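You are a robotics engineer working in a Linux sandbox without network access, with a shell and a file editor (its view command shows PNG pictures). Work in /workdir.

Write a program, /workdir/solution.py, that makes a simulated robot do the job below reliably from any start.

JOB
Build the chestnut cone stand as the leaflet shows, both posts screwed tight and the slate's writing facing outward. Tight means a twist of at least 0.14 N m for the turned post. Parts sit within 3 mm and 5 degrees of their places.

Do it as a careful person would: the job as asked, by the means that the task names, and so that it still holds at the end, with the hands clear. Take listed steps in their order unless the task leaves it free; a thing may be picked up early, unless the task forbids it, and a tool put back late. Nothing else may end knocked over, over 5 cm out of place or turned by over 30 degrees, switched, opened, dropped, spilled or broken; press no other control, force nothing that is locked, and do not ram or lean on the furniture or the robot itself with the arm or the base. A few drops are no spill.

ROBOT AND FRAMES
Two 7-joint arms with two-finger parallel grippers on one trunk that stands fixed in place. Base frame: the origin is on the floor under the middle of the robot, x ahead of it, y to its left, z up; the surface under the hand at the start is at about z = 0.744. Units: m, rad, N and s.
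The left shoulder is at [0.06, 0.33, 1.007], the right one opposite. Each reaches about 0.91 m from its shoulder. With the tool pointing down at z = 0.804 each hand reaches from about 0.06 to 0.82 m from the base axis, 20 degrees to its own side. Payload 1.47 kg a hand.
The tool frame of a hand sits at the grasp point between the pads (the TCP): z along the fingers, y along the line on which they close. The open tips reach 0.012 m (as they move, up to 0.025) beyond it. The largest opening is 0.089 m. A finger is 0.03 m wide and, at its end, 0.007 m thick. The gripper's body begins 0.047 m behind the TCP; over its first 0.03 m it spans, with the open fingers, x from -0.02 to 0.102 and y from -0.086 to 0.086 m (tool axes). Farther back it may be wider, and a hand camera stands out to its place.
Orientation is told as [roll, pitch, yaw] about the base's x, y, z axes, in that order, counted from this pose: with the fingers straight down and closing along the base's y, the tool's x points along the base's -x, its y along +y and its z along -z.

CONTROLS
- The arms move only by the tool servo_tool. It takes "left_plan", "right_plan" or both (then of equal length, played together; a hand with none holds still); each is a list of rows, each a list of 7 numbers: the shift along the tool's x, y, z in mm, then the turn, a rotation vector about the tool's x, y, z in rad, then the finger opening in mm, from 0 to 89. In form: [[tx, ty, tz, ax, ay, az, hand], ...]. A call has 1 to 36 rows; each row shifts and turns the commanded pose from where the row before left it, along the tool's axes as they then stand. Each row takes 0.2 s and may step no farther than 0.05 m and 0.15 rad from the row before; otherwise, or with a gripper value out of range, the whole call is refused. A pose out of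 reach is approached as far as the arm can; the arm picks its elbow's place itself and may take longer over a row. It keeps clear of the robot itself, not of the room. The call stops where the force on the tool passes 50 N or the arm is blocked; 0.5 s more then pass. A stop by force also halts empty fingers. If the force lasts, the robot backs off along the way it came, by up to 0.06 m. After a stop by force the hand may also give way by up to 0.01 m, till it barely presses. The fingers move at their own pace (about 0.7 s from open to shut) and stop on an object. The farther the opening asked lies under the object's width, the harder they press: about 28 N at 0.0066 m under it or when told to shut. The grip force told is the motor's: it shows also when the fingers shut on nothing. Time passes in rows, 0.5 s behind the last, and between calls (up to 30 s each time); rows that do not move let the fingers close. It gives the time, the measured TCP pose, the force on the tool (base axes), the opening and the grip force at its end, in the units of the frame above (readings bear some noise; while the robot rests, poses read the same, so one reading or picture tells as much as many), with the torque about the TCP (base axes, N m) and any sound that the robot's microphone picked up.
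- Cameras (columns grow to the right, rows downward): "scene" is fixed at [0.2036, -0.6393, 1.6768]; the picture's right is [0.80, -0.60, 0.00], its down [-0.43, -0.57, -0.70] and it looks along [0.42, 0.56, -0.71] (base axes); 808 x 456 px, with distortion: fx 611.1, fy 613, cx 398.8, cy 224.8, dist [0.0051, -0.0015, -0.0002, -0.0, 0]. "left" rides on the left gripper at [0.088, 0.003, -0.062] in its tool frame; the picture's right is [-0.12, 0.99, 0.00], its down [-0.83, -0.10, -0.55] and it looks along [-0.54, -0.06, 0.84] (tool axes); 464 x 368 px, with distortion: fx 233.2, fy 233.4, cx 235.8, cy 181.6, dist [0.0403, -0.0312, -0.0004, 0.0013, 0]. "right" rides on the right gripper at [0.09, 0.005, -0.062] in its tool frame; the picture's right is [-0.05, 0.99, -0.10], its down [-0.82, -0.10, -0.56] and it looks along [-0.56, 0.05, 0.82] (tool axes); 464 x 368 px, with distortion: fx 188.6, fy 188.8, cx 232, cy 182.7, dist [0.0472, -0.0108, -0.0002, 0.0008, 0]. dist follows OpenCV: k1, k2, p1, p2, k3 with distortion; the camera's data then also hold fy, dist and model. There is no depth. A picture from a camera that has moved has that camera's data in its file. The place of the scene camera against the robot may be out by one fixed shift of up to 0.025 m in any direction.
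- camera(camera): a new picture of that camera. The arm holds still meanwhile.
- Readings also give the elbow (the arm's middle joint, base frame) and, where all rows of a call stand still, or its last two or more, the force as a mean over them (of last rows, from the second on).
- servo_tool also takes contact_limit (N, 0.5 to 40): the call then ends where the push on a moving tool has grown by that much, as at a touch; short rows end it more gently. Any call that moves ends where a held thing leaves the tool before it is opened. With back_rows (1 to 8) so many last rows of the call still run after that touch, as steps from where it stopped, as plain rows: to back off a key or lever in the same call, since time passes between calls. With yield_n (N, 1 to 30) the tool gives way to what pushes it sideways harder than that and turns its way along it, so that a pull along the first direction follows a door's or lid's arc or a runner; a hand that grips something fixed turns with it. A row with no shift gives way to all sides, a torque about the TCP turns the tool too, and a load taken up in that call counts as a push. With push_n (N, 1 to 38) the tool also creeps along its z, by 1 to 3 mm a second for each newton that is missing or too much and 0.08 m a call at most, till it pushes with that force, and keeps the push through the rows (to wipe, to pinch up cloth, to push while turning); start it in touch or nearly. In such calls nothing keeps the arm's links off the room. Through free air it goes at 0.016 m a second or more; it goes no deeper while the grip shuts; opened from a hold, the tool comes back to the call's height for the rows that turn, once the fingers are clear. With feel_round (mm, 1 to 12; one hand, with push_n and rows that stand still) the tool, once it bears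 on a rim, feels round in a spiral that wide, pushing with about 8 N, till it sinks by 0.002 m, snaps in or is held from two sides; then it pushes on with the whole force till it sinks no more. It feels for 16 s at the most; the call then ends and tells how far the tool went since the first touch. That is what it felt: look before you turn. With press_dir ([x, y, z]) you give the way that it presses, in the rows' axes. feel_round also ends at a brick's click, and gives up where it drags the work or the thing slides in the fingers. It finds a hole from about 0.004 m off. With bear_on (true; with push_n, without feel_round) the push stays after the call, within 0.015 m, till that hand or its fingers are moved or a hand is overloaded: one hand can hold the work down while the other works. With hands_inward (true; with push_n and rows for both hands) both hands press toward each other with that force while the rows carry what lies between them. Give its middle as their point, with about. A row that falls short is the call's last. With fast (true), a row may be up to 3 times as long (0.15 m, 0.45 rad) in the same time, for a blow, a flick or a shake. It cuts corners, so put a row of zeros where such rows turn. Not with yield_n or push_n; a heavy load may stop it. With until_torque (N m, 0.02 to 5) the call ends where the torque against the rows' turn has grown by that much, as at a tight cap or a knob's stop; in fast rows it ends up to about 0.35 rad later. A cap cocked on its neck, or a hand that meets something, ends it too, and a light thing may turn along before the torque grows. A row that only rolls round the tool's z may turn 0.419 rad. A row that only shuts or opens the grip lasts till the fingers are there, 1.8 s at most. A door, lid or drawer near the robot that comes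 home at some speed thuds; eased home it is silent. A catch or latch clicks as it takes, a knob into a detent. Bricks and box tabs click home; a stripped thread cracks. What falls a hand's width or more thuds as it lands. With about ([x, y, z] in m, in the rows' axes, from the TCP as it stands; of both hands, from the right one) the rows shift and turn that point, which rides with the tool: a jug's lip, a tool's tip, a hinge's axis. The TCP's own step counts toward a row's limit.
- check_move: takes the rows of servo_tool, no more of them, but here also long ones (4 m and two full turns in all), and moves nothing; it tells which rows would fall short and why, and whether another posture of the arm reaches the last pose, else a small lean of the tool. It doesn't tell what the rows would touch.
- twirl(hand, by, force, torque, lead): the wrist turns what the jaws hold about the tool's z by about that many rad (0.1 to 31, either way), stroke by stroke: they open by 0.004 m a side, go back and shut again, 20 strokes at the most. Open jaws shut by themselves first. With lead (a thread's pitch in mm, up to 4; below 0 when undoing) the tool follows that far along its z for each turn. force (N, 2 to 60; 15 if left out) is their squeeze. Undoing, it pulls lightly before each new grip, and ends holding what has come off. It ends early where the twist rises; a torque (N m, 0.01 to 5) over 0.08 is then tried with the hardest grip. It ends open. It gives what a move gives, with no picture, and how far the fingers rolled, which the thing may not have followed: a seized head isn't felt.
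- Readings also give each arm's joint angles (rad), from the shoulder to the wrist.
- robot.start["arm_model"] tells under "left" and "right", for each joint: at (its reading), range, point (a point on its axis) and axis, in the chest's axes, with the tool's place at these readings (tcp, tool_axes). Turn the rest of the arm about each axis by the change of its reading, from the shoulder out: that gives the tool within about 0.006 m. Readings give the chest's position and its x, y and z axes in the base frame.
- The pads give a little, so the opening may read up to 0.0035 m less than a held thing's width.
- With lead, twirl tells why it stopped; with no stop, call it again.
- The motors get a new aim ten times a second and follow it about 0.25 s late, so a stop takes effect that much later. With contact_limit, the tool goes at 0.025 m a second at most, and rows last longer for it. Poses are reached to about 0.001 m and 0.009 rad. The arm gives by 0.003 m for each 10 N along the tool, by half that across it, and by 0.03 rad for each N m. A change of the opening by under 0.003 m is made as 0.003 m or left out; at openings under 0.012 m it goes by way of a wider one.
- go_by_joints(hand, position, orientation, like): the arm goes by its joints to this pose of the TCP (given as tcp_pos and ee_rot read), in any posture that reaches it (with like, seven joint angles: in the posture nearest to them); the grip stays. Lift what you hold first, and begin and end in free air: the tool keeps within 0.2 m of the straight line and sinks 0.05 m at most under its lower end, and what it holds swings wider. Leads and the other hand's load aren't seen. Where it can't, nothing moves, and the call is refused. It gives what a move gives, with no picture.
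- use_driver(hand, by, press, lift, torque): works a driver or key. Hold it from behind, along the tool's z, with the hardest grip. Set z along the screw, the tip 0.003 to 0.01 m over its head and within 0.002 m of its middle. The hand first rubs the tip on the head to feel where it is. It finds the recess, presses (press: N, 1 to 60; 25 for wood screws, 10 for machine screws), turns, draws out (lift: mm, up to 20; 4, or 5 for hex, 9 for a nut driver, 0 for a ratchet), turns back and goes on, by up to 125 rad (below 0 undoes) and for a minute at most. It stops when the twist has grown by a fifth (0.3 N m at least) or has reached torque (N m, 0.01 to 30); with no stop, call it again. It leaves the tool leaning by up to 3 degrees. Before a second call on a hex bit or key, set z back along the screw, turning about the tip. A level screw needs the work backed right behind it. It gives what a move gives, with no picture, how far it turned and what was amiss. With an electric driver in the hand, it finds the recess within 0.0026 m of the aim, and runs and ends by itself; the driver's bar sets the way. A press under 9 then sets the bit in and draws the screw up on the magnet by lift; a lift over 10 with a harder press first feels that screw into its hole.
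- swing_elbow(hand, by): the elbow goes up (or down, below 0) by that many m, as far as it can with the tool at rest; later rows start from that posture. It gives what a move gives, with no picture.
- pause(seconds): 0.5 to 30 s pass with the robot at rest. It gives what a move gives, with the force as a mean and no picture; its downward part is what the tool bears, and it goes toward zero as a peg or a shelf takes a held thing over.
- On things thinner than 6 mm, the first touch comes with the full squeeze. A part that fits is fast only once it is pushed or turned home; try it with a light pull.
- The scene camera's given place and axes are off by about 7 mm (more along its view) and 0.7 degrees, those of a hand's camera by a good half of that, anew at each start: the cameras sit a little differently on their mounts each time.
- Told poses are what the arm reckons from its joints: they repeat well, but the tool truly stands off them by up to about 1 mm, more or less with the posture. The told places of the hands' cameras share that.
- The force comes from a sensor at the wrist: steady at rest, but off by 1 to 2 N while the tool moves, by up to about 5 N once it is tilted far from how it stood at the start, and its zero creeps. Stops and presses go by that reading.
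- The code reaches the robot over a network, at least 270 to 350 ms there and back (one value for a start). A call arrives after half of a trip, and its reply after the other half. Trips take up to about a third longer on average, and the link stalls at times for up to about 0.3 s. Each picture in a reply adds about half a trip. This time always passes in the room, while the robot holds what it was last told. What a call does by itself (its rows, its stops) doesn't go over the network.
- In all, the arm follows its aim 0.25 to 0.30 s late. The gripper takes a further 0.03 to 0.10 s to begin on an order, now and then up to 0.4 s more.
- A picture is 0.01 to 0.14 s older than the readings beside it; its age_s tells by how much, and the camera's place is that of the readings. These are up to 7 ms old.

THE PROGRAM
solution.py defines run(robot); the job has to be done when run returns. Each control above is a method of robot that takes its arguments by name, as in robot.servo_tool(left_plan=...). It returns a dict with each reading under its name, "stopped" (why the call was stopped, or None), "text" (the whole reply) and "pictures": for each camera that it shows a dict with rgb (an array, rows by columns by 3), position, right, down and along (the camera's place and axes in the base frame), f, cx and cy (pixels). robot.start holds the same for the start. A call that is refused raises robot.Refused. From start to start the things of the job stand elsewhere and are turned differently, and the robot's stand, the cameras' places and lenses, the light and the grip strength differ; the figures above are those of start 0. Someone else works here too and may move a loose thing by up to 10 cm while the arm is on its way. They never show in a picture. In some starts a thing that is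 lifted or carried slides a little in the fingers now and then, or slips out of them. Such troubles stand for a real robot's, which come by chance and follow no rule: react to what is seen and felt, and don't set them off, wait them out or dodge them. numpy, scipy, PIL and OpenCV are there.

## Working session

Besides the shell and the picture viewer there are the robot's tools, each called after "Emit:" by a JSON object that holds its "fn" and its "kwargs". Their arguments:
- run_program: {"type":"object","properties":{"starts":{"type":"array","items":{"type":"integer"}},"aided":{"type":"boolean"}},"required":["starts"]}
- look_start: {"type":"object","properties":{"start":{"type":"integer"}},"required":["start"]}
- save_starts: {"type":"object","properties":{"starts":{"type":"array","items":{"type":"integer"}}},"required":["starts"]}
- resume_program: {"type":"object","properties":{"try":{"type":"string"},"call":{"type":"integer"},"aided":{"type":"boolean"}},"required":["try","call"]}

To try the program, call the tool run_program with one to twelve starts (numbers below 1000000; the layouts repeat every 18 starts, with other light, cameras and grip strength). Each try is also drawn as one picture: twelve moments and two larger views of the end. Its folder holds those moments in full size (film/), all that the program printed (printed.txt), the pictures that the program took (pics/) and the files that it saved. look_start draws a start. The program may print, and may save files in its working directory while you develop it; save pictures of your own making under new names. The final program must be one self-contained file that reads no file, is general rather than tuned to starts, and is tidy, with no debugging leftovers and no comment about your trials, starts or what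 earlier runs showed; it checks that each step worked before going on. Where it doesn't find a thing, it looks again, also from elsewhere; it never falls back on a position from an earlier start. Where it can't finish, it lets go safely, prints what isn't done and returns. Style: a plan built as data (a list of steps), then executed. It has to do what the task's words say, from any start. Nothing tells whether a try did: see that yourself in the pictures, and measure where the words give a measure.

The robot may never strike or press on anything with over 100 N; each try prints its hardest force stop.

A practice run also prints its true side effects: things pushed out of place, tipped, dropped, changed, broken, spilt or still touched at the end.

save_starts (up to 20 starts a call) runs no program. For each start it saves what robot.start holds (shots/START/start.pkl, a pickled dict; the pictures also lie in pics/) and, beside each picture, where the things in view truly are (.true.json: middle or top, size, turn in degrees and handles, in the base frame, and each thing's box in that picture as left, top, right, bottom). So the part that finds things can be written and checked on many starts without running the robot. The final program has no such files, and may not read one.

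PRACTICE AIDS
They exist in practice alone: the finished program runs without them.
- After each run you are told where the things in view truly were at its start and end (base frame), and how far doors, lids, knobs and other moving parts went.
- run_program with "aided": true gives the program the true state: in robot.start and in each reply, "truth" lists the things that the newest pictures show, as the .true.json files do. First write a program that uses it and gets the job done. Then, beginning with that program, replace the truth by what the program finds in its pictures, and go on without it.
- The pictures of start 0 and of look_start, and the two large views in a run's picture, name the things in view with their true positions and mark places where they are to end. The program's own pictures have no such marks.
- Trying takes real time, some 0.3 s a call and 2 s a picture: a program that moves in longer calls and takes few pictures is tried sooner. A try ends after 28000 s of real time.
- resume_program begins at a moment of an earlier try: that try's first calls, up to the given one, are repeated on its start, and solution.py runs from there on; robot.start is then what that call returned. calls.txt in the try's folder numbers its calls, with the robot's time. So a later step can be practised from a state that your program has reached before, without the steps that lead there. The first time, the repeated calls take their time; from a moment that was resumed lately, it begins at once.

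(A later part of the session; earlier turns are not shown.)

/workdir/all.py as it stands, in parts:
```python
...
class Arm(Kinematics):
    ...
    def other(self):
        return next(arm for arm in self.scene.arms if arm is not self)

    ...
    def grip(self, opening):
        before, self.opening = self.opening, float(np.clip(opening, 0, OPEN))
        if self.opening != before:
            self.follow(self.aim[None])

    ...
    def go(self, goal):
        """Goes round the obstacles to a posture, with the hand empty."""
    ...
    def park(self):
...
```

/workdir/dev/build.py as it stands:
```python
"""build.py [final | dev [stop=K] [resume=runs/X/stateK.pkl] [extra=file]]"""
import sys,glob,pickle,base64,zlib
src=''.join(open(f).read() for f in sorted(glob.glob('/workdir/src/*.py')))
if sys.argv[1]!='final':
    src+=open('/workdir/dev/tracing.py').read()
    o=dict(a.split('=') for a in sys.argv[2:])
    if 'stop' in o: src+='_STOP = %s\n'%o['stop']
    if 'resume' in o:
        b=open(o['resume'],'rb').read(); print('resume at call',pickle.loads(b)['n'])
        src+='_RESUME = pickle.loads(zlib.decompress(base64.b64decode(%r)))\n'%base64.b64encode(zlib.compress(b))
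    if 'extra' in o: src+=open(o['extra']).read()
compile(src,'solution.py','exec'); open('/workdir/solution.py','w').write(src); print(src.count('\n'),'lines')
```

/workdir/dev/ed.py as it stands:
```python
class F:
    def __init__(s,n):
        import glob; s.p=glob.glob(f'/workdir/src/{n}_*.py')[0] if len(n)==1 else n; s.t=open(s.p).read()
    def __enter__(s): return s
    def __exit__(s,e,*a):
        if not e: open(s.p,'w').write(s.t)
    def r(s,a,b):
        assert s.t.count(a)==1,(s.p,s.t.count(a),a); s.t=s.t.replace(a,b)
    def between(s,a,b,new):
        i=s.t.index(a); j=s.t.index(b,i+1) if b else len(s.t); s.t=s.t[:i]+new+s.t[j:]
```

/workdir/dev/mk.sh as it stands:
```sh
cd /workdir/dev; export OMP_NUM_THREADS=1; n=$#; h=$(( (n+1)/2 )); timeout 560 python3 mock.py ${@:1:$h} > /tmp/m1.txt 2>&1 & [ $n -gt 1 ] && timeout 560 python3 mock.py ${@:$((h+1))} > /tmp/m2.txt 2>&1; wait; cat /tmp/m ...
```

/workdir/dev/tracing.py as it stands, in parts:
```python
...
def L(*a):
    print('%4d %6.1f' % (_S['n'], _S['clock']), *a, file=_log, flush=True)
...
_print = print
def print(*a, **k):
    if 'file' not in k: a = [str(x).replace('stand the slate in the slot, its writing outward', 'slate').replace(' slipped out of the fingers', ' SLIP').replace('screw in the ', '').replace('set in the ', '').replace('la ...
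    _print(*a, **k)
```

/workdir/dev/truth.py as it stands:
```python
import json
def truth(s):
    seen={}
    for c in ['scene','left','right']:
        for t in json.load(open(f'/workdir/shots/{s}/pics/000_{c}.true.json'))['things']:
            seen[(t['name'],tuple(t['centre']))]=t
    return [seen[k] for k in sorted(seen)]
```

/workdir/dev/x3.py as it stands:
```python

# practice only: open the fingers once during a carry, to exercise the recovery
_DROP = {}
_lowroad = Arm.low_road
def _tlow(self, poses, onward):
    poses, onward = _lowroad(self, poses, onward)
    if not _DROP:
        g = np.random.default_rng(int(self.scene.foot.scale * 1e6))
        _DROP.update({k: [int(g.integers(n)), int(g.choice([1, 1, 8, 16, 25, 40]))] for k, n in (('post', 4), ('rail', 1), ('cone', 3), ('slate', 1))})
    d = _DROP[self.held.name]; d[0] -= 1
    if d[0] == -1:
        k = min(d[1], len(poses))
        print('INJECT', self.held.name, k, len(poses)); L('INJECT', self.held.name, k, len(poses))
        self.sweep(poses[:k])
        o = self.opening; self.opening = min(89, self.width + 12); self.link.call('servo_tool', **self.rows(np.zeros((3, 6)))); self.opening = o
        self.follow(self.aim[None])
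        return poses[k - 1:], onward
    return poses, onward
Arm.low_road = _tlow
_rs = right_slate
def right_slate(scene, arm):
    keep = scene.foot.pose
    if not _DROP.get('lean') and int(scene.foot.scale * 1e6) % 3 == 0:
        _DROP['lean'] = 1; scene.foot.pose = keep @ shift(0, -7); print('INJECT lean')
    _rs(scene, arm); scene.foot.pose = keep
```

```bash
cd /workdir/dev && PYTHONPATH=. python3 - <<'E'
from ed import F
with F('f') as f:
    f.r("""    _, arm, joints, tool, _ = stroke
    arm.other.park()
    arm.grip(0)
    arm.go(joints)
""","""    arm, tool = stroke.arm, stroke.tool
    arm.other.park()
    arm.grip(0)
    arm.go(stroke.joints)
""")
with F('g') as f:
    f.r("    _, arm, _, tool, way = stroke\n","    arm, tool, way = stroke.arm, stroke.tool, stroke.way\n")
E
cat tracing.py; cat mock.py | head -120
```

```text
# ======================= development tracing =======================
import pickle, time, base64, zlib, traceback
np.set_printoptions(precision=2, suppress=True, linewidth=200)
_log = open('log.txt', 'w')
_S = dict(n=0, truth=[], views=[], scene=None, k=0, clock=0, raw=[])
def L(*a):
    print('%4d %6.1f' % (_S['n'], _S['clock']), *a, file=_log, flush=True)
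_KIND = {'marble foot': (Foot, 16), 'holed rail': (Rail, 6), 'paper cone': (Cone, 80), 'turned post': (Post, 51.5), 'price slate': (Slate, 30), 'slate holder': (Holder, 8)}
def _err(thing):
    c = [(t, _KIND[t['name']][1]) for t in _S['truth'] if t['name'] in _KIND and _KIND[t['name']][0] is type(thing)]
    if not c: return ''
    t, h = min(c, key=lambda c: norm(thing.point(0, 0, c[1]) - 1000 * np.array(c[0]['centre'])))
    return 'err %s' % (thing.point(0, 0, h) - 1000 * np.array(t['centre']))
def _desc(t):
    return '%s@%s rpy%s%s' % (t.name, t.centre.round(1), Rotation.from_matrix(t.pose[:3, :3]).as_euler('ZYX', degrees=True)[::-1].round(1), '*' if t.base else '')
def _draw(view, things, k=2):
    im = cv2.resize(view.rgb[..., ::-1].clip(0, 255).astype(np.uint8), None, fx=k, fy=k, interpolation=cv2.INTER_CUBIC)
    m = cv2.resize((view.screen < 5e3).astype(np.uint8), None, fx=k, fy=k, interpolation=cv2.INTER_NEAREST)
    cv2.drawContours(im, cv2.findContours(m, cv2.RETR_LIST, cv2.CHAIN_APPROX_NONE)[0], -1, (160, 0, 160), 1)
    for t in things:
        m = view.match(t, things, 3)
        if not m: continue
        for p, f, o in zip(view.pixels(t, m.points), m.found, m.offset):
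            cv2.circle(im, np.round((p + .5) * k - .5).astype(int).tolist(), 1, (0, 255, 0) if f and abs(o) < 1.6 else (0, 0, 255), -1)
    return im[::-1, ::-1]
def _flush():
    for n, v in _S['views']:
        try: cv2.imwrite('v%03d.jpg' % n, _draw(v, _S['scene'].things), [1, 88])
        except Exception as e: L('draw failed', e)
    _S['views'] = []
_call = Link.call
def _tcall(self, control, **a):
    if control != 'camera': _flush()
    _S['n'] += 1
    try: r = _call(self, control, **a)
    except Setback as e:
        L('   REFUSED', control, str(e)[:200]); raise
    _S['clock'] = r.get('clock', _S['clock'])
    if r.get('truth') and control == 'camera': _S['truth'] = r['truth']
    h = a.get('hand') or a.get('camera') or ('left' if 'left_plan' in a else 'right')
    if control == 'camera':
        L('   camera', h); _S['raw'] = dict(pic=r['pictures'][h], truth=r.get('truth'), hand=h)
    elif control != 'check_move':
        o = {k: v for k, v in a.items() if k not in ('left_plan', 'right_plan', 'hand', 'position', 'orientation', 'like')}
        L('   %s %s %s%s -> %s w%.1f g%.1f F%s T%s %s' % (control[:5], h[0], len(a.get(h + '_plan', [])) or '', o or '', (1000 * np.array(r[h + '_tcp_pos'])).round(1), 1000 * r[h + '_gripper_width'], r[h + '_finger_force'], np.round(r[h + '_wrist_force'], 1), np.round(r[h + '_torque'], 2), r['stopped'] or ''),
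          *[l for l in r['text'].split('\n') if 'sound' in l.lower() or 'heard' in l or 'rolled' in l or 'felt' in l])
    return r
Link.call = _tcall
_look = Arm.look
def _tlook(self):
    v = _look(self); _S['views'].append((_S['n'], v)); v.n = _S['n']
    with open('s%03d.pkz' % v.n, 'wb') as f: f.write(zlib.compress(pickle.dumps(dict(_state(), **_S['raw'])), 1))
    return v
Arm.look = _tlook
_fit = fit
def fit(thing, views, others, *a, **k):
    before = thing.pose; c = thing.centre
    r = _fit(thing, views, others, *a, **k)
    L('  fit', _desc(thing), [v.n for v in views], 'share %.2f/%d' % r, 'moved', (thing.centre - c).round(1), '%.1f°' % np.degrees(apart(before, thing.pose)[1]), _err(thing))
    return r
def _wrap(name, after=None):
    owner, f = (Scene, getattr(Scene, name[6:], None)) if name.startswith('Scene.') else (None, globals().get(name))
    if f is None: return
    def g(*a, **k):
        L(' >', name); t = time.process_time()
        try: r = f(*a, **k)
        except Setback as e:
            L(' ! SETBACK in', name, e); raise
        L(' <', name, 'cpu %.1f' % (time.process_time() - t), after(r, *a) if after else '')
        return r
    if owner: setattr(owner, name[6:], g)
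    else: globals()[name] = g
def _all(r, sc, *a):
    return 'scale %.3f table %.1f\n' % (sc.foot.scale, sc.room.table) + '\n'.join('          ' + _desc(t) + ' ' + _err(t) for t in sc.things)
for _n in ('Scene.relearn',): _wrap(_n, _all)
_wrap('check_hold', lambda r, sc, arm, *a: 'hold %s %s' % (twist_of(arm.hold).round(2), _err(arm.held)) if arm.held else '')
_wrap('writing_on', lambda r, *a: r)
for _n in ('take', 'bring', 'put_down', 'let_go', 'screw_down', 'check_seated', 'make_handy', 'shove', 'slide_rail', 'free_hands', 'hand_over', 'right_slate', 'hold_slate_up', 'put_back'): _wrap(_n)
_touch = Arm.touch
def _ttouch(self, pose, *a, **k):
    r = _touch(self, pose, *a, **k); L('  short of', (self.pose - pose)[:3, 3].round(1)); return r
Arm.touch = _ttouch
_seated = is_seated
def is_seated(scene, thing, *a):
    r = _seated(scene, thing, *a); L(' SEATED', thing.name, r, _err(thing)); return r
def _state():
    sc = _S['scene']; idx = lambda t: None if t is None or t not in sc.things else sc.things.index(t)
    things = [(type(t).__name__, {**t.__dict__, 'base': idx(t.base)}) for t in sc.things]
    arms = [dict(camera=a.camera.__dict__, opening=a.opening, aim=a.aim, held=idx(a.held), hold=a.hold) for a in sc.arms]
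    return dict(things=things, arms=arms, room=sc.room.__dict__, n=_S['n'], step=_S['k'], reading={k: v for k, v in sc.arms[0].link.reading.items() if k not in ('pictures', 'arm_model', 'text', 'truth')})
def _restore(sc, st):
    sc.things = [globals()[k](1) for k, _ in st['things']]
    for t, (_, d) in zip(sc.things, st['things']):
        t.__dict__.update(d); t.base = None if d['base'] is None else sc.things[d['base']]
        if t.base: t.seat = next((s for s in t.seats if np.allclose(s, t.seat, atol=6)), t.seat)
    sc.foot = sc.things[0]; sc.room.__dict__.update(st['room'])
    for a, d in zip(sc.arms, st['arms']):
        a.camera.__dict__.update(d['camera']); a.opening, a.aim, a.hold = d['opening'], d['aim'], d['hold']; a.held = None if d['held'] is None else sc.things[d['held']]
_RESUME = None
_init = Scene.__init__
def _tinit(self, robot):
    _S['scene'] = self
    if _RESUME:
        pic = dict(right=[1, 0, 0], down=[0, 1, 0], along=[0, 0, 1], position=[0, 0, 0]); robot.start['pictures'] = dict(left=pic, right=pic)
        for k, v in _RESUME['reading'].items(): robot.start.setdefault(k, v)
    _init(self, robot)
    if _RESUME: _restore(self, _RESUME); _S['n'] = _RESUME['n']
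Scene.__init__ = _tinit
_carry = carry_out
_STOP = 99
def carry_out(scene, step, look_first):
    k = _S['k'] = next(i for i, s in enumerate(PLAN) if s is step)
    if _STOP < k < len(PLAN) - 1: raise RuntimeError('stop')
    pickle.dump(_state(), open('state%03d.pkl' % _S['n'], 'wb'))
    L('STEP', k, step.name)
    r = _carry(scene, step, look_first or bool(_RESUME and _RESUME.pop('look', 0)))
    if k == 0: L(_all(0, scene))
    return r
_run = run
def run(robot):
    try: _run(robot)
    except Exception: L(traceback.format_exc()); print(traceback.format_exc()[-600:])
    _flush(); L('END cpu %.0f' % time.process_time())

_print = print
def print(*a, **k):
    if 'file' not in k: a = [str(x).replace('stand the slate in the slot, its writing outward', 'slate').replace(' slipped out of the fingers', ' SLIP').replace('screw in the ', '').replace('set in the ', '').replace('lay the rail on the posts', 'rail') for x in a]
    _print(*a, **k)
"""kinematic dry run of the plan on true layouts (no vision)"""
import lib
from lib import *
from truth import truth
import traceback
class Mock:
    class Refused(Exception): pass
    def __init__(s, n):
        s.start = pickle.load(open(f'/workdir/shots/{n}/start.pkl','rb')); s.r=dict(s.start); s.k={'left':Kinematics(1),'right':Kinematics(-1)}; s.n=0
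    def setq(s,h,q):
        T=s.k[h].tool(np.array(q)); s.r[h+'_joint angles']=list(q); s.r[h+'_tcp_pos']=T[:3,3]/1000; s.r[h+'_ee_rot']=Rotation.from_matrix((T@DOWN)[:3,:3]).as_euler('xyz'); s.n+=1
    def go_by_joints(s,hand,position,orientation,like):
        s.r['clock']+=abs(np.array(like)-s.r[hand+'_joint angles']).max()+1; s.setq(hand,like); return dict(s.r)
    def servo_tool(s,left_plan=None,right_plan=None,**k):
        for h,rows in (('left',left_plan),('right',right_plan)):
            if not rows: continue
            rows=np.array(rows); assert len(rows)<=36 and norm(rows[:,:3],axis=1).max()<50 and norm(rows[:,3:6],axis=1).max()<.15
            q=np.array(s.r[h+'_joint angles']); T=s.k[h].tool(q); P=[]
            for r in rows: T=T@nudge(r[:6]); P.append(T)
            p=s.k[h].track(q,P)
            if p is not None: s.setq(h,p[-1])
            s.r[h+'_gripper_width']=max(rows[-1,6],s.w.get(h,0))/1000; s.r[h+'_finger_force']=20*(rows[-1,6]<s.w.get(h,0)); s.r['clock']+=.2*len(rows)+.9
            if rows[-1,6]>s.w.get(h,0): s.w[h]=0
        return dict(s.r)
    def twirl(s,hand,**k): s.w[hand]=0; s.r[hand+'_gripper_width']=.034; s.r['clock']+=100; return dict(s.r,stopped='twist')
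    def pause(s,**k): return dict(s.r)
def build(sc,n,rng=None):
    tr=truth(n); tf=[t for t in tr if 'foot' in t['name']][0]; k=tf['size'][0]/.34; z=tf['foot_top_z'][0]*1000
    sc.room.table=z; sc.things=[]
    for name in ('marble foot','holed rail','price slate','paper cone','turned post'):
      for t in tr:
        if t['name']!=name: continue
        K,h=KIND[name]; K=Holder if K is Slate else K; th=K(k); yaw=radians(t['yaw']-(90 if K is Cone else 0))
        th.pose=shift(0,0,z)@turn(Z,yaw)@th.sized(K.rests[0]); d=1000*np.array(t['centre'])-th.point(0,0,h); th.pose=shift(d[0],d[1],0)@th.pose; sc.things.append(th)
        if K is Holder: s=Slate(k); s.base,s.seat=th,th.groove; sc.things.append(s)
    sc.foot=sc.things[0]; r=sc.things[1]; xm=place(r.pose,grid([-165,165],[-29,29],[0])*k)[:,0].max()
    sc.room.back=np.where(abs(TABLE_Y-r.centre[1])<330,xm+45,1000.); sc.room.front[:]=320
TOP=1
def dry(n,tweak=None,verbose=True):
    m=Mock(n); m.w={}; sc=Scene(m); build(sc,n); out=[]
    if tweak: tweak(sc)
    lib.Arm.look=lambda s:None; lib.Scene.confirm=lambda *a:0; lib.check_hold=lambda *a,**k:True; lib.writing_on=lambda sc,sl,side:(sc.inspect(sl,side*sl.pose[:3,1],.8),TOP*(side<0) if sl.base is None else 1*(side<0))[1]
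    lib.fit=lambda *a,**k:(1,50); lib.agreement=lambda *a,**k:(1,50)
    def gf(arm,th,w):
        m.w[arm.name]=w; arm.grip(w-5); z=arm.pose[:3,2]; g=inv(th.pose)@arm.pose
        out.append('%s:%s(t%d g%d)'%(arm.name[0].upper(),th.name[:2],np.degrees(np.arccos(min(1,-z[2]))),g[0 if th.name in ('rail','slate') else 2,3]))
    lib.grasp_firmly=gf
    if not hasattr(lib,'_lg'): lib._lg=lib.let_go
    def lg(arm,*a,**k):
        th=arm.held; out.append('>t%d c%d%.0s'%(np.degrees(np.arccos(min(1,-arm.pose[2,2]))),min(99,gap(arm.obstacles(),*arm.body(arm.joints,hand_balls(release_opening(th,arm.width))))),(arm.pose@arm.hold)[2,3]-sc.room.table)); return lib._lg(arm,*a,**k)
    lib.let_go=lg
    if not hasattr(lib,'_ps'): lib._ps=lib.plan_slide
    def ps(sc,r):
        t,e=lib._ps(sc,r); out.append('slide%s%d,%d°'%(t.arm.name[0],*(np.array(apart(r.pose,e))*[1,57.3]))); return t,e
    lib.plan_slide=ps
    if not hasattr(lib,'_face'): lib._face=Scene.face; lib._rs=lib.right_slate
    def face(s,th,*a,**k):
        r=lib._face(s,th,*a,**k)
        if 'lower' in k and (not r or th.name=='slate'):
            if r: e=(r.pose@r.camera.gaze)[:3,3]-th.centre+k['lower']*UP; l=e@s.foot.pose[:3,:3]; out.append('{%d/%d/%d}'%(norm(e),np.degrees(np.arccos(e[2]/norm(e))),np.degrees(np.arctan2(l[1],l[0]))))
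            else: out.append('{NOWATCH}')
        return r
    Scene.face=face
    def rs(sc,arm):
        c=lambda T:gap(arm.obstacles(*sc.all(Slate)),place(T,hand_balls(13)[:,:3]),hand_balls(13)[:,3]).min(); sw=arm.sweep
        out.append('>lean%d c%d'%(np.degrees(np.arccos((arm.pose@arm.hold)[2,2])),c(arm.pose))); arm.sweep=lambda P:(out.append('c%d'%c(P)),sw(P)); lib._rs(sc,arm); del arm.sweep
    lib.right_slate=rs
    if not hasattr(lib,'_lr'): lib._lr=Arm.low_road
    def lr(s,p,o):
        r=lib._lr(s,p,o); out.append('h%d%s'%(r[0][:,2,3].max()-sc.room.table,'!' if r[0] is p else '')); return r
    Arm.low_road=lr
    sc.clear_hands(); t0=time.time(); f0=sc.foot.pose; ok=True
    for st in PLAN[1:]:
        t=time.time()
        try: st.done(sc) or st.action(sc)
        except Setback as e: out.append('FAIL %s: %s %s'%(st.name,e,[f.name for f in traceback.extract_tb(e.__traceback__)][1:])); ok=False; break
        if time.time()-t>4: out.append('[%.0fs]'%(time.time()-t))
    if verbose or not ok: print(n,'cpu %.0f clock %.0f pull %d'%(time.time()-t0,m.r['clock'],apart(f0,sc.foot.pose)[0]),' '.join(out),flush=True)
    return sc
if __name__=='__main__':
    for n in map(int,sys.argv[1:]): dry(n)
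```

```bash
cd /workdir/dev && PYTHONPATH=. python3 - <<'E'
from ed import F
with F('g') as f:
    f.r("""    except Setback as setback:
        print(f'{step.name}: {setback}')
        return False
""","""    except Exception as trouble:  # whatever it is, the hands must not be left holding something
        print(f'{step.name}: {trouble}')
        return False
""")
with F('/workdir/dev/tracing.py') as f:
    f.r("""def print(*a, **k):
""","""def print(*a, **k):
    import sys
    e = sys.exc_info()[1]
    if 'file' not in k and e is not None and not isinstance(e, Setback): _print('CRASH', traceback.format_exc()[-500:]); L('CRASH', traceback.format_exc())
""")
E
cd /workdir && python3 dev/build.py final && bash dev/mk.sh $(seq 0 17) | cut -c1-60
```

```text
2252 lines
0 cpu 28 clock 741 pull 0 R:po(t30 g65) h110 >t60 c19 R:po(t
1 cpu 19 clock 700 pull 0 L:po(t40 g64) h109 >t50 c11 L:po(t
2 cpu 21 clock 716 pull 50 R:po(t30 g65) h128 >t59 c14 L:po(
3 cpu 14 clock 700 pull 0 R:po(t30 g59) h122 >t60 c15 R:po(t
4 cpu 30 clock 775 pull 65 R:po(t30 g60) h123 >t60 c7 L:po(t
5 cpu 30 clock 796 pull 25 R:po(t30 g60) h123 >t59 c14 L:po(
6 cpu 20 clock 696 pull 0 R:po(t30 g62) h107 {NOWATCH} >t60 
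7 cpu 26 clock 717 pull 0 R:po(t30 g62) h107 >t59 c13 L:po(t
8 cpu 18 clock 671 pull 0 R:po(t40 g67) h126 >t50 c14 R:po(t
9 cpu 22 clock 748 pull 0 R:po(t40 g68) h130 >t49 c14 L:po(t
10 cpu 16 clock 739 pull 60 R:po(t30 g66) h128 >t59 c15 L:po
11 cpu 19 clock 758 pull 10 R:po(t40 g69) h114 >t49 c43 R:po
12 cpu 14 clock 716 pull 0 R:po(t30 g65) h110 >t60 c37 L:po(
13 cpu 29 clock 759 pull 25 R:po(t20 g55) h100 >t69 c39 L:po
14 cpu 16 clock 719 pull 65 R:po(t40 g70) h115 >t50 c52 R:po
15 cpu 23 clock 699 pull 30 R:po(t30 g61) h124 >t60 c18 L:po
16 cpu 30 clock 735 pull 0 R:po(t40 g68) h129 >t50 c34 L:po(
17 cpu 34 clock 740 pull 15 R:po(t40 g66) h111 >t50 c57 R:po
```

```bash
cd /workdir && grep -c FAIL /tmp/m1.txt /tmp/m2.txt; python3 dev/build.py dev extra=dev/x3.py
```

```text
/tmp/m1.txt:0
/tmp/m2.txt:0
2410 lines
```

Emit:
{"fn": "run_program", "kwargs": {"starts": [38,41,43,46,40,47], "aided": true}}

```text
start 38: the program ran to its end; ended at 1226 s after 485 calls; force stops 0; side effects: none; picture: runs/033_start38/film.png
truly, at the start (base frame, m): marble foot middle [0.594, 0.085, 0.75], turned -10.0 degrees; holed rail middle [0.88, -0.106, 0.739], turned 78.0 degrees; paper cone middle [0.724, 0.271, 0.749], turned 83.0 degrees; paper cone middle [0.71, 0.371, 0.749], turned 73.0 degrees; paper cone middle [0.686, 0.433, 0.749], turned 87.0 degrees; price slate middle [0.747, -0.347, 0.771], turned 114.0 degrees; turned post middle [0.502, -0.284, 0.746], turned -5.0 degrees; turned post middle [0.717, -0.093, 0.746], turned -44.0 degrees
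truly, at the end (base frame, m): marble foot middle [0.553, 0.092, 0.75], turned -9.0 degrees; holed rail middle [0.556, 0.107, 0.855], turned 171.0 degrees; paper cone middle [0.64, 0.094, 0.835], turned -9.0 degrees; paper cone middle [0.557, 0.108, 0.835], turned -9.0 degrees; paper cone middle [0.474, 0.121, 0.835], turned -9.0 degrees; price slate middle [0.546, 0.051, 0.78], turned -9.0 degrees; turned post middle [0.406, 0.133, 0.813], turned 64.0 degrees; turned post middle [0.706, 0.083, 0.813], turned 158.0 degrees
second post: the fingers did not close on the post
INJECT post 16 105
second post: the post SLIP
INJECT rail 25 64
rail: the rail SLIP
second cone: the left hand did not get through: stopped in row 2 (left hand): the held thing left the tool; the commanded pose is now the measured one
INJECT cone 16 20
INJECT slate 25 49
slate: the slate SLIP
The stand is built.

start 41: the program ran to its end; ended at 1467 s after 538 calls; force stops 0; side effects: none; picture: runs/033_start41/film.png
truly, at the start (base frame, m): marble foot middle [0.617, 0.105, 0.76], turned -63.0 degrees; holed rail middle [0.836, 0.041, 0.751], turned 83.0 degrees; paper cone middle [0.679, 0.32, 0.76], turned 78.0 degrees; paper cone middle [0.686, 0.521, 0.76], turned 83.0 degrees; paper cone middle [0.765, -0.289, 0.76], turned 11.0 degrees; price slate middle [0.69, 0.39, 0.779], turned -176.0 degrees; turned post middle [0.597, -0.248, 0.757], turned -87.0 degrees; turned post middle [0.864, -0.181, 0.757], turned 51.0 degrees; slate holder middle [0.69, 0.39, 0.753], turned 4.0 degrees
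truly, at the end (base frame, m): marble foot middle [0.603, 0.098, 0.76], turned -63.0 degrees; holed rail middle [0.616, 0.105, 0.856], turned 117.0 degrees; paper cone middle [0.651, 0.036, 0.838], turned -18.0 degrees; paper cone middle [0.616, 0.104, 0.838], turned -17.0 degrees; paper cone middle [0.58, 0.174, 0.838], turned 73.0 degrees; price slate middle [0.569, 0.081, 0.788], turned -63.0 degrees; turned post middle [0.552, 0.228, 0.818], turned 14.0 degrees; turned post middle [0.679, -0.018, 0.818], turned 126.0 degrees
INJECT post 13 13
first post: the post did not come tight
INJECT rail 1 28
rail: the rail SLIP
INJECT cone 1 56
second cone: the cone SLIP
INJECT slate 1 193
slate: the slate SLIP
INJECT lean
slate: the slate does not sit in its place
The stand is built.

start 43: the program ran to its end; ended at 1703 s after 708 calls; force stops 0; side effects: none; picture: runs/033_start43/film.png
truly, at the start (base frame, m): marble foot middle [0.685, -0.004, 0.76], turned -78.0 degrees; holed rail middle [0.856, 0.087, 0.75], turned -91.0 degrees; paper cone middle [0.676, 0.288, 0.76], turned 101.0 degrees; paper cone middle [0.67, 0.38, 0.76], turned 95.0 degrees; paper cone middle [0.672, 0.493, 0.76], turned 82.0 degrees; price slate middle [0.856, -0.177, 0.78], turned 96.0 degrees; turned post middle [0.612, -0.222, 0.757], turned -170.0 degrees; turned post middle [0.566, -0.349, 0.757], turned -71.0 degrees; slate holder middle [0.856, -0.177, 0.752], turned -84.0 degrees
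truly, at the end (base frame, m): marble foot middle [0.684, -0.005, 0.76], turned -78.0 degrees; holed rail middle [0.699, -0.002, 0.86], turned -78.0 degrees; paper cone middle [0.698, -0.001, 0.841], turned 102.0 degrees; paper cone middle [0.682, 0.075, 0.841], turned -18.0 degrees; paper cone middle [0.715, -0.079, 0.841], turned 117.0 degrees; price slate middle [0.909, -0.184, 0.748], turned 95.0 degrees; turned post middle [0.728, -0.143, 0.821], turned 44.0 degrees; turned post middle [0.669, 0.139, 0.821], turned -70.0 degrees
first post: the fingers did not close on the post
INJECT post 16 57
second post: the post SLIP
INJECT rail 16 25
rail: the rail SLIP
rail: the rail did not come into reach
INJECT cone 1 145
first cone: the cone SLIP
INJECT slate 1 173
slate: the slate SLIP
slate: no slate was found
slate: no slate was found
slate: no slate can be gripped
Not done: slate; look the stand over

start 46: the program ran to its end; ended at 1327 s after 493 calls; force stops 0; side effects: none; picture: runs/033_start46/film.png
truly, at the start (base frame, m): marble foot middle [0.573, -0.018, 0.754], turned -10.0 degrees; holed rail middle [0.865, -0.074, 0.743], turned -92.0 degrees; paper cone middle [0.725, 0.17, 0.753], turned 87.0 degrees; paper cone middle [0.715, 0.264, 0.753], turned 89.0 degrees; paper cone middle [0.717, 0.337, 0.753], turned 110.0 degrees; price slate middle [0.83, -0.44, 0.775], turned 101.0 degrees; turned post middle [0.555, -0.26, 0.75], turned -41.0 degrees; turned post middle [0.673, -0.251, 0.75], turned -179.0 degrees
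truly, at the end (base frame, m): marble foot middle [0.525, -0.011, 0.754], turned -11.0 degrees; holed rail middle [0.528, 0.005, 0.862], turned 169.0 degrees; paper cone middle [0.529, 0.004, 0.841], turned -10.0 degrees; paper cone middle [0.443, 0.021, 0.841], turned -11.0 degrees; paper cone middle [0.613, -0.012, 0.841], turned -26.0 degrees; price slate middle [0.517, -0.053, 0.785], turned -11.0 degrees; turned post middle [0.374, 0.034, 0.819], turned 136.0 degrees; turned post middle [0.682, -0.024, 0.819], turned 15.0 degrees
INJECT post 16 25
second post: the post SLIP
INJECT rail 40 95
rail: the rail SLIP
INJECT cone 1 66
first cone: the cone SLIP
INJECT slate 25 61
slate: the slate SLIP
INJECT lean
slate: the slate does not sit in its place
The stand is built.

start 40: the program ran to its end; ended at 1804 s after 751 calls; force stops 0; side effects: none; picture: runs/033_start40/film.png
truly, at the start (base frame, m): marble foot middle [0.594, 0.032, 0.747], turned 163.0 degrees; holed rail middle [0.824, -0.154, 0.737], turned 71.0 degrees; paper cone middle [0.686, -0.468, 0.746], turned -17.0 degrees; paper cone middle [0.715, 0.228, 0.746], turned 87.0 degrees; paper cone middle [0.715, 0.293, 0.746], turned 93.0 degrees; price slate middle [0.716, 0.142, 0.766], turned 166.0 degrees; turned post middle [0.615, -0.178, 0.743], turned 131.0 degrees; turned post middle [0.702, -0.118, 0.743], turned 9.0 degrees
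truly, at the end (base frame, m): marble foot middle [0.541, 0.047, 0.747], turned 163.0 degrees; holed rail middle [0.537, 0.033, 0.842], turned 163.0 degrees; paper cone middle [0.61, 0.012, 0.824], turned 28.0 degrees; paper cone middle [0.465, 0.056, 0.824], turned -17.0 degrees; paper cone middle [0.536, 0.032, 0.824], turned -16.0 degrees; price slate middle [0.644, 0.146, 0.747], turned 112.0 degrees; turned post middle [0.405, 0.073, 0.804], turned -168.0 degrees; turned post middle [0.669, -0.007, 0.804], turned -101.0 degrees
INJECT post 40 65
second post: the post SLIP
INJECT rail 25 50
rail: the rail SLIP
rail: the rail SLIP
first cone: the cone SLIP
INJECT cone 25 72
first cone: the cone SLIP
third cone: the cone SLIP
slate: the slate SLIP
slate: the slate is not where it was
slate: the slate is not where it was
slate: the slate is not where it was
slate: the slate is not where it was
INJECT slate 8 85
slate: the slate SLIP
slate: the fingers did not close on the slate
Not done: slate; look the stand over

start 47: the program ran to its end; ended at 1540 s after 614 calls; force stops 0; side effects: none; picture: runs/033_start47/film.png
truly, at the start (base frame, m): marble foot middle [0.704, -0.045, 0.75], turned -93.0 degrees; holed rail middle [0.818, -0.08, 0.74], turned -95.0 degrees; paper cone middle [0.705, 0.219, 0.75], turned 78.0 degrees; paper cone middle [0.711, 0.307, 0.75], turned 87.0 degrees; paper cone middle [0.713, -0.395, 0.75], turned -172.0 degrees; price slate middle [0.734, 0.379, 0.771], turned 3.0 degrees; turned post middle [0.523, -0.128, 0.747], turned 133.0 degrees; turned post middle [0.608, 0.046, 0.747], turned 79.0 degrees
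truly, at the end (base frame, m): marble foot middle [0.699, -0.016, 0.75], turned -94.0 degrees; holed rail middle [0.714, -0.018, 0.855], turned -94.0 degrees; paper cone middle [0.708, -0.102, 0.835], turned 146.0 degrees; paper cone middle [0.715, -0.018, 0.835], turned 132.0 degrees; paper cone middle [0.719, 0.066, 0.835], turned 88.0 degrees; price slate middle [0.725, 0.441, 0.737], turned 3.0 degrees; turned post middle [0.705, -0.168, 0.814], turned -87.0 degrees; turned post middle [0.724, 0.133, 0.814], turned -76.0 degrees
second post: the post is not where it was
INJECT post 8 25
second post: the post SLIP
INJECT rail 1 38
rail: the rail SLIP
INJECT cone 40 117
first cone: the cone SLIP
INJECT slate 1 82
slate: the slate SLIP
slate: the slate is not where it was
slate: the slate is not where it was
slate: the slate is not where it was
slate: the slate is not where it was
slate: the slate is not where it was
slate: the slate is not where it was
slate: the slate is not where it was
Not done: slate; look the stand over
```

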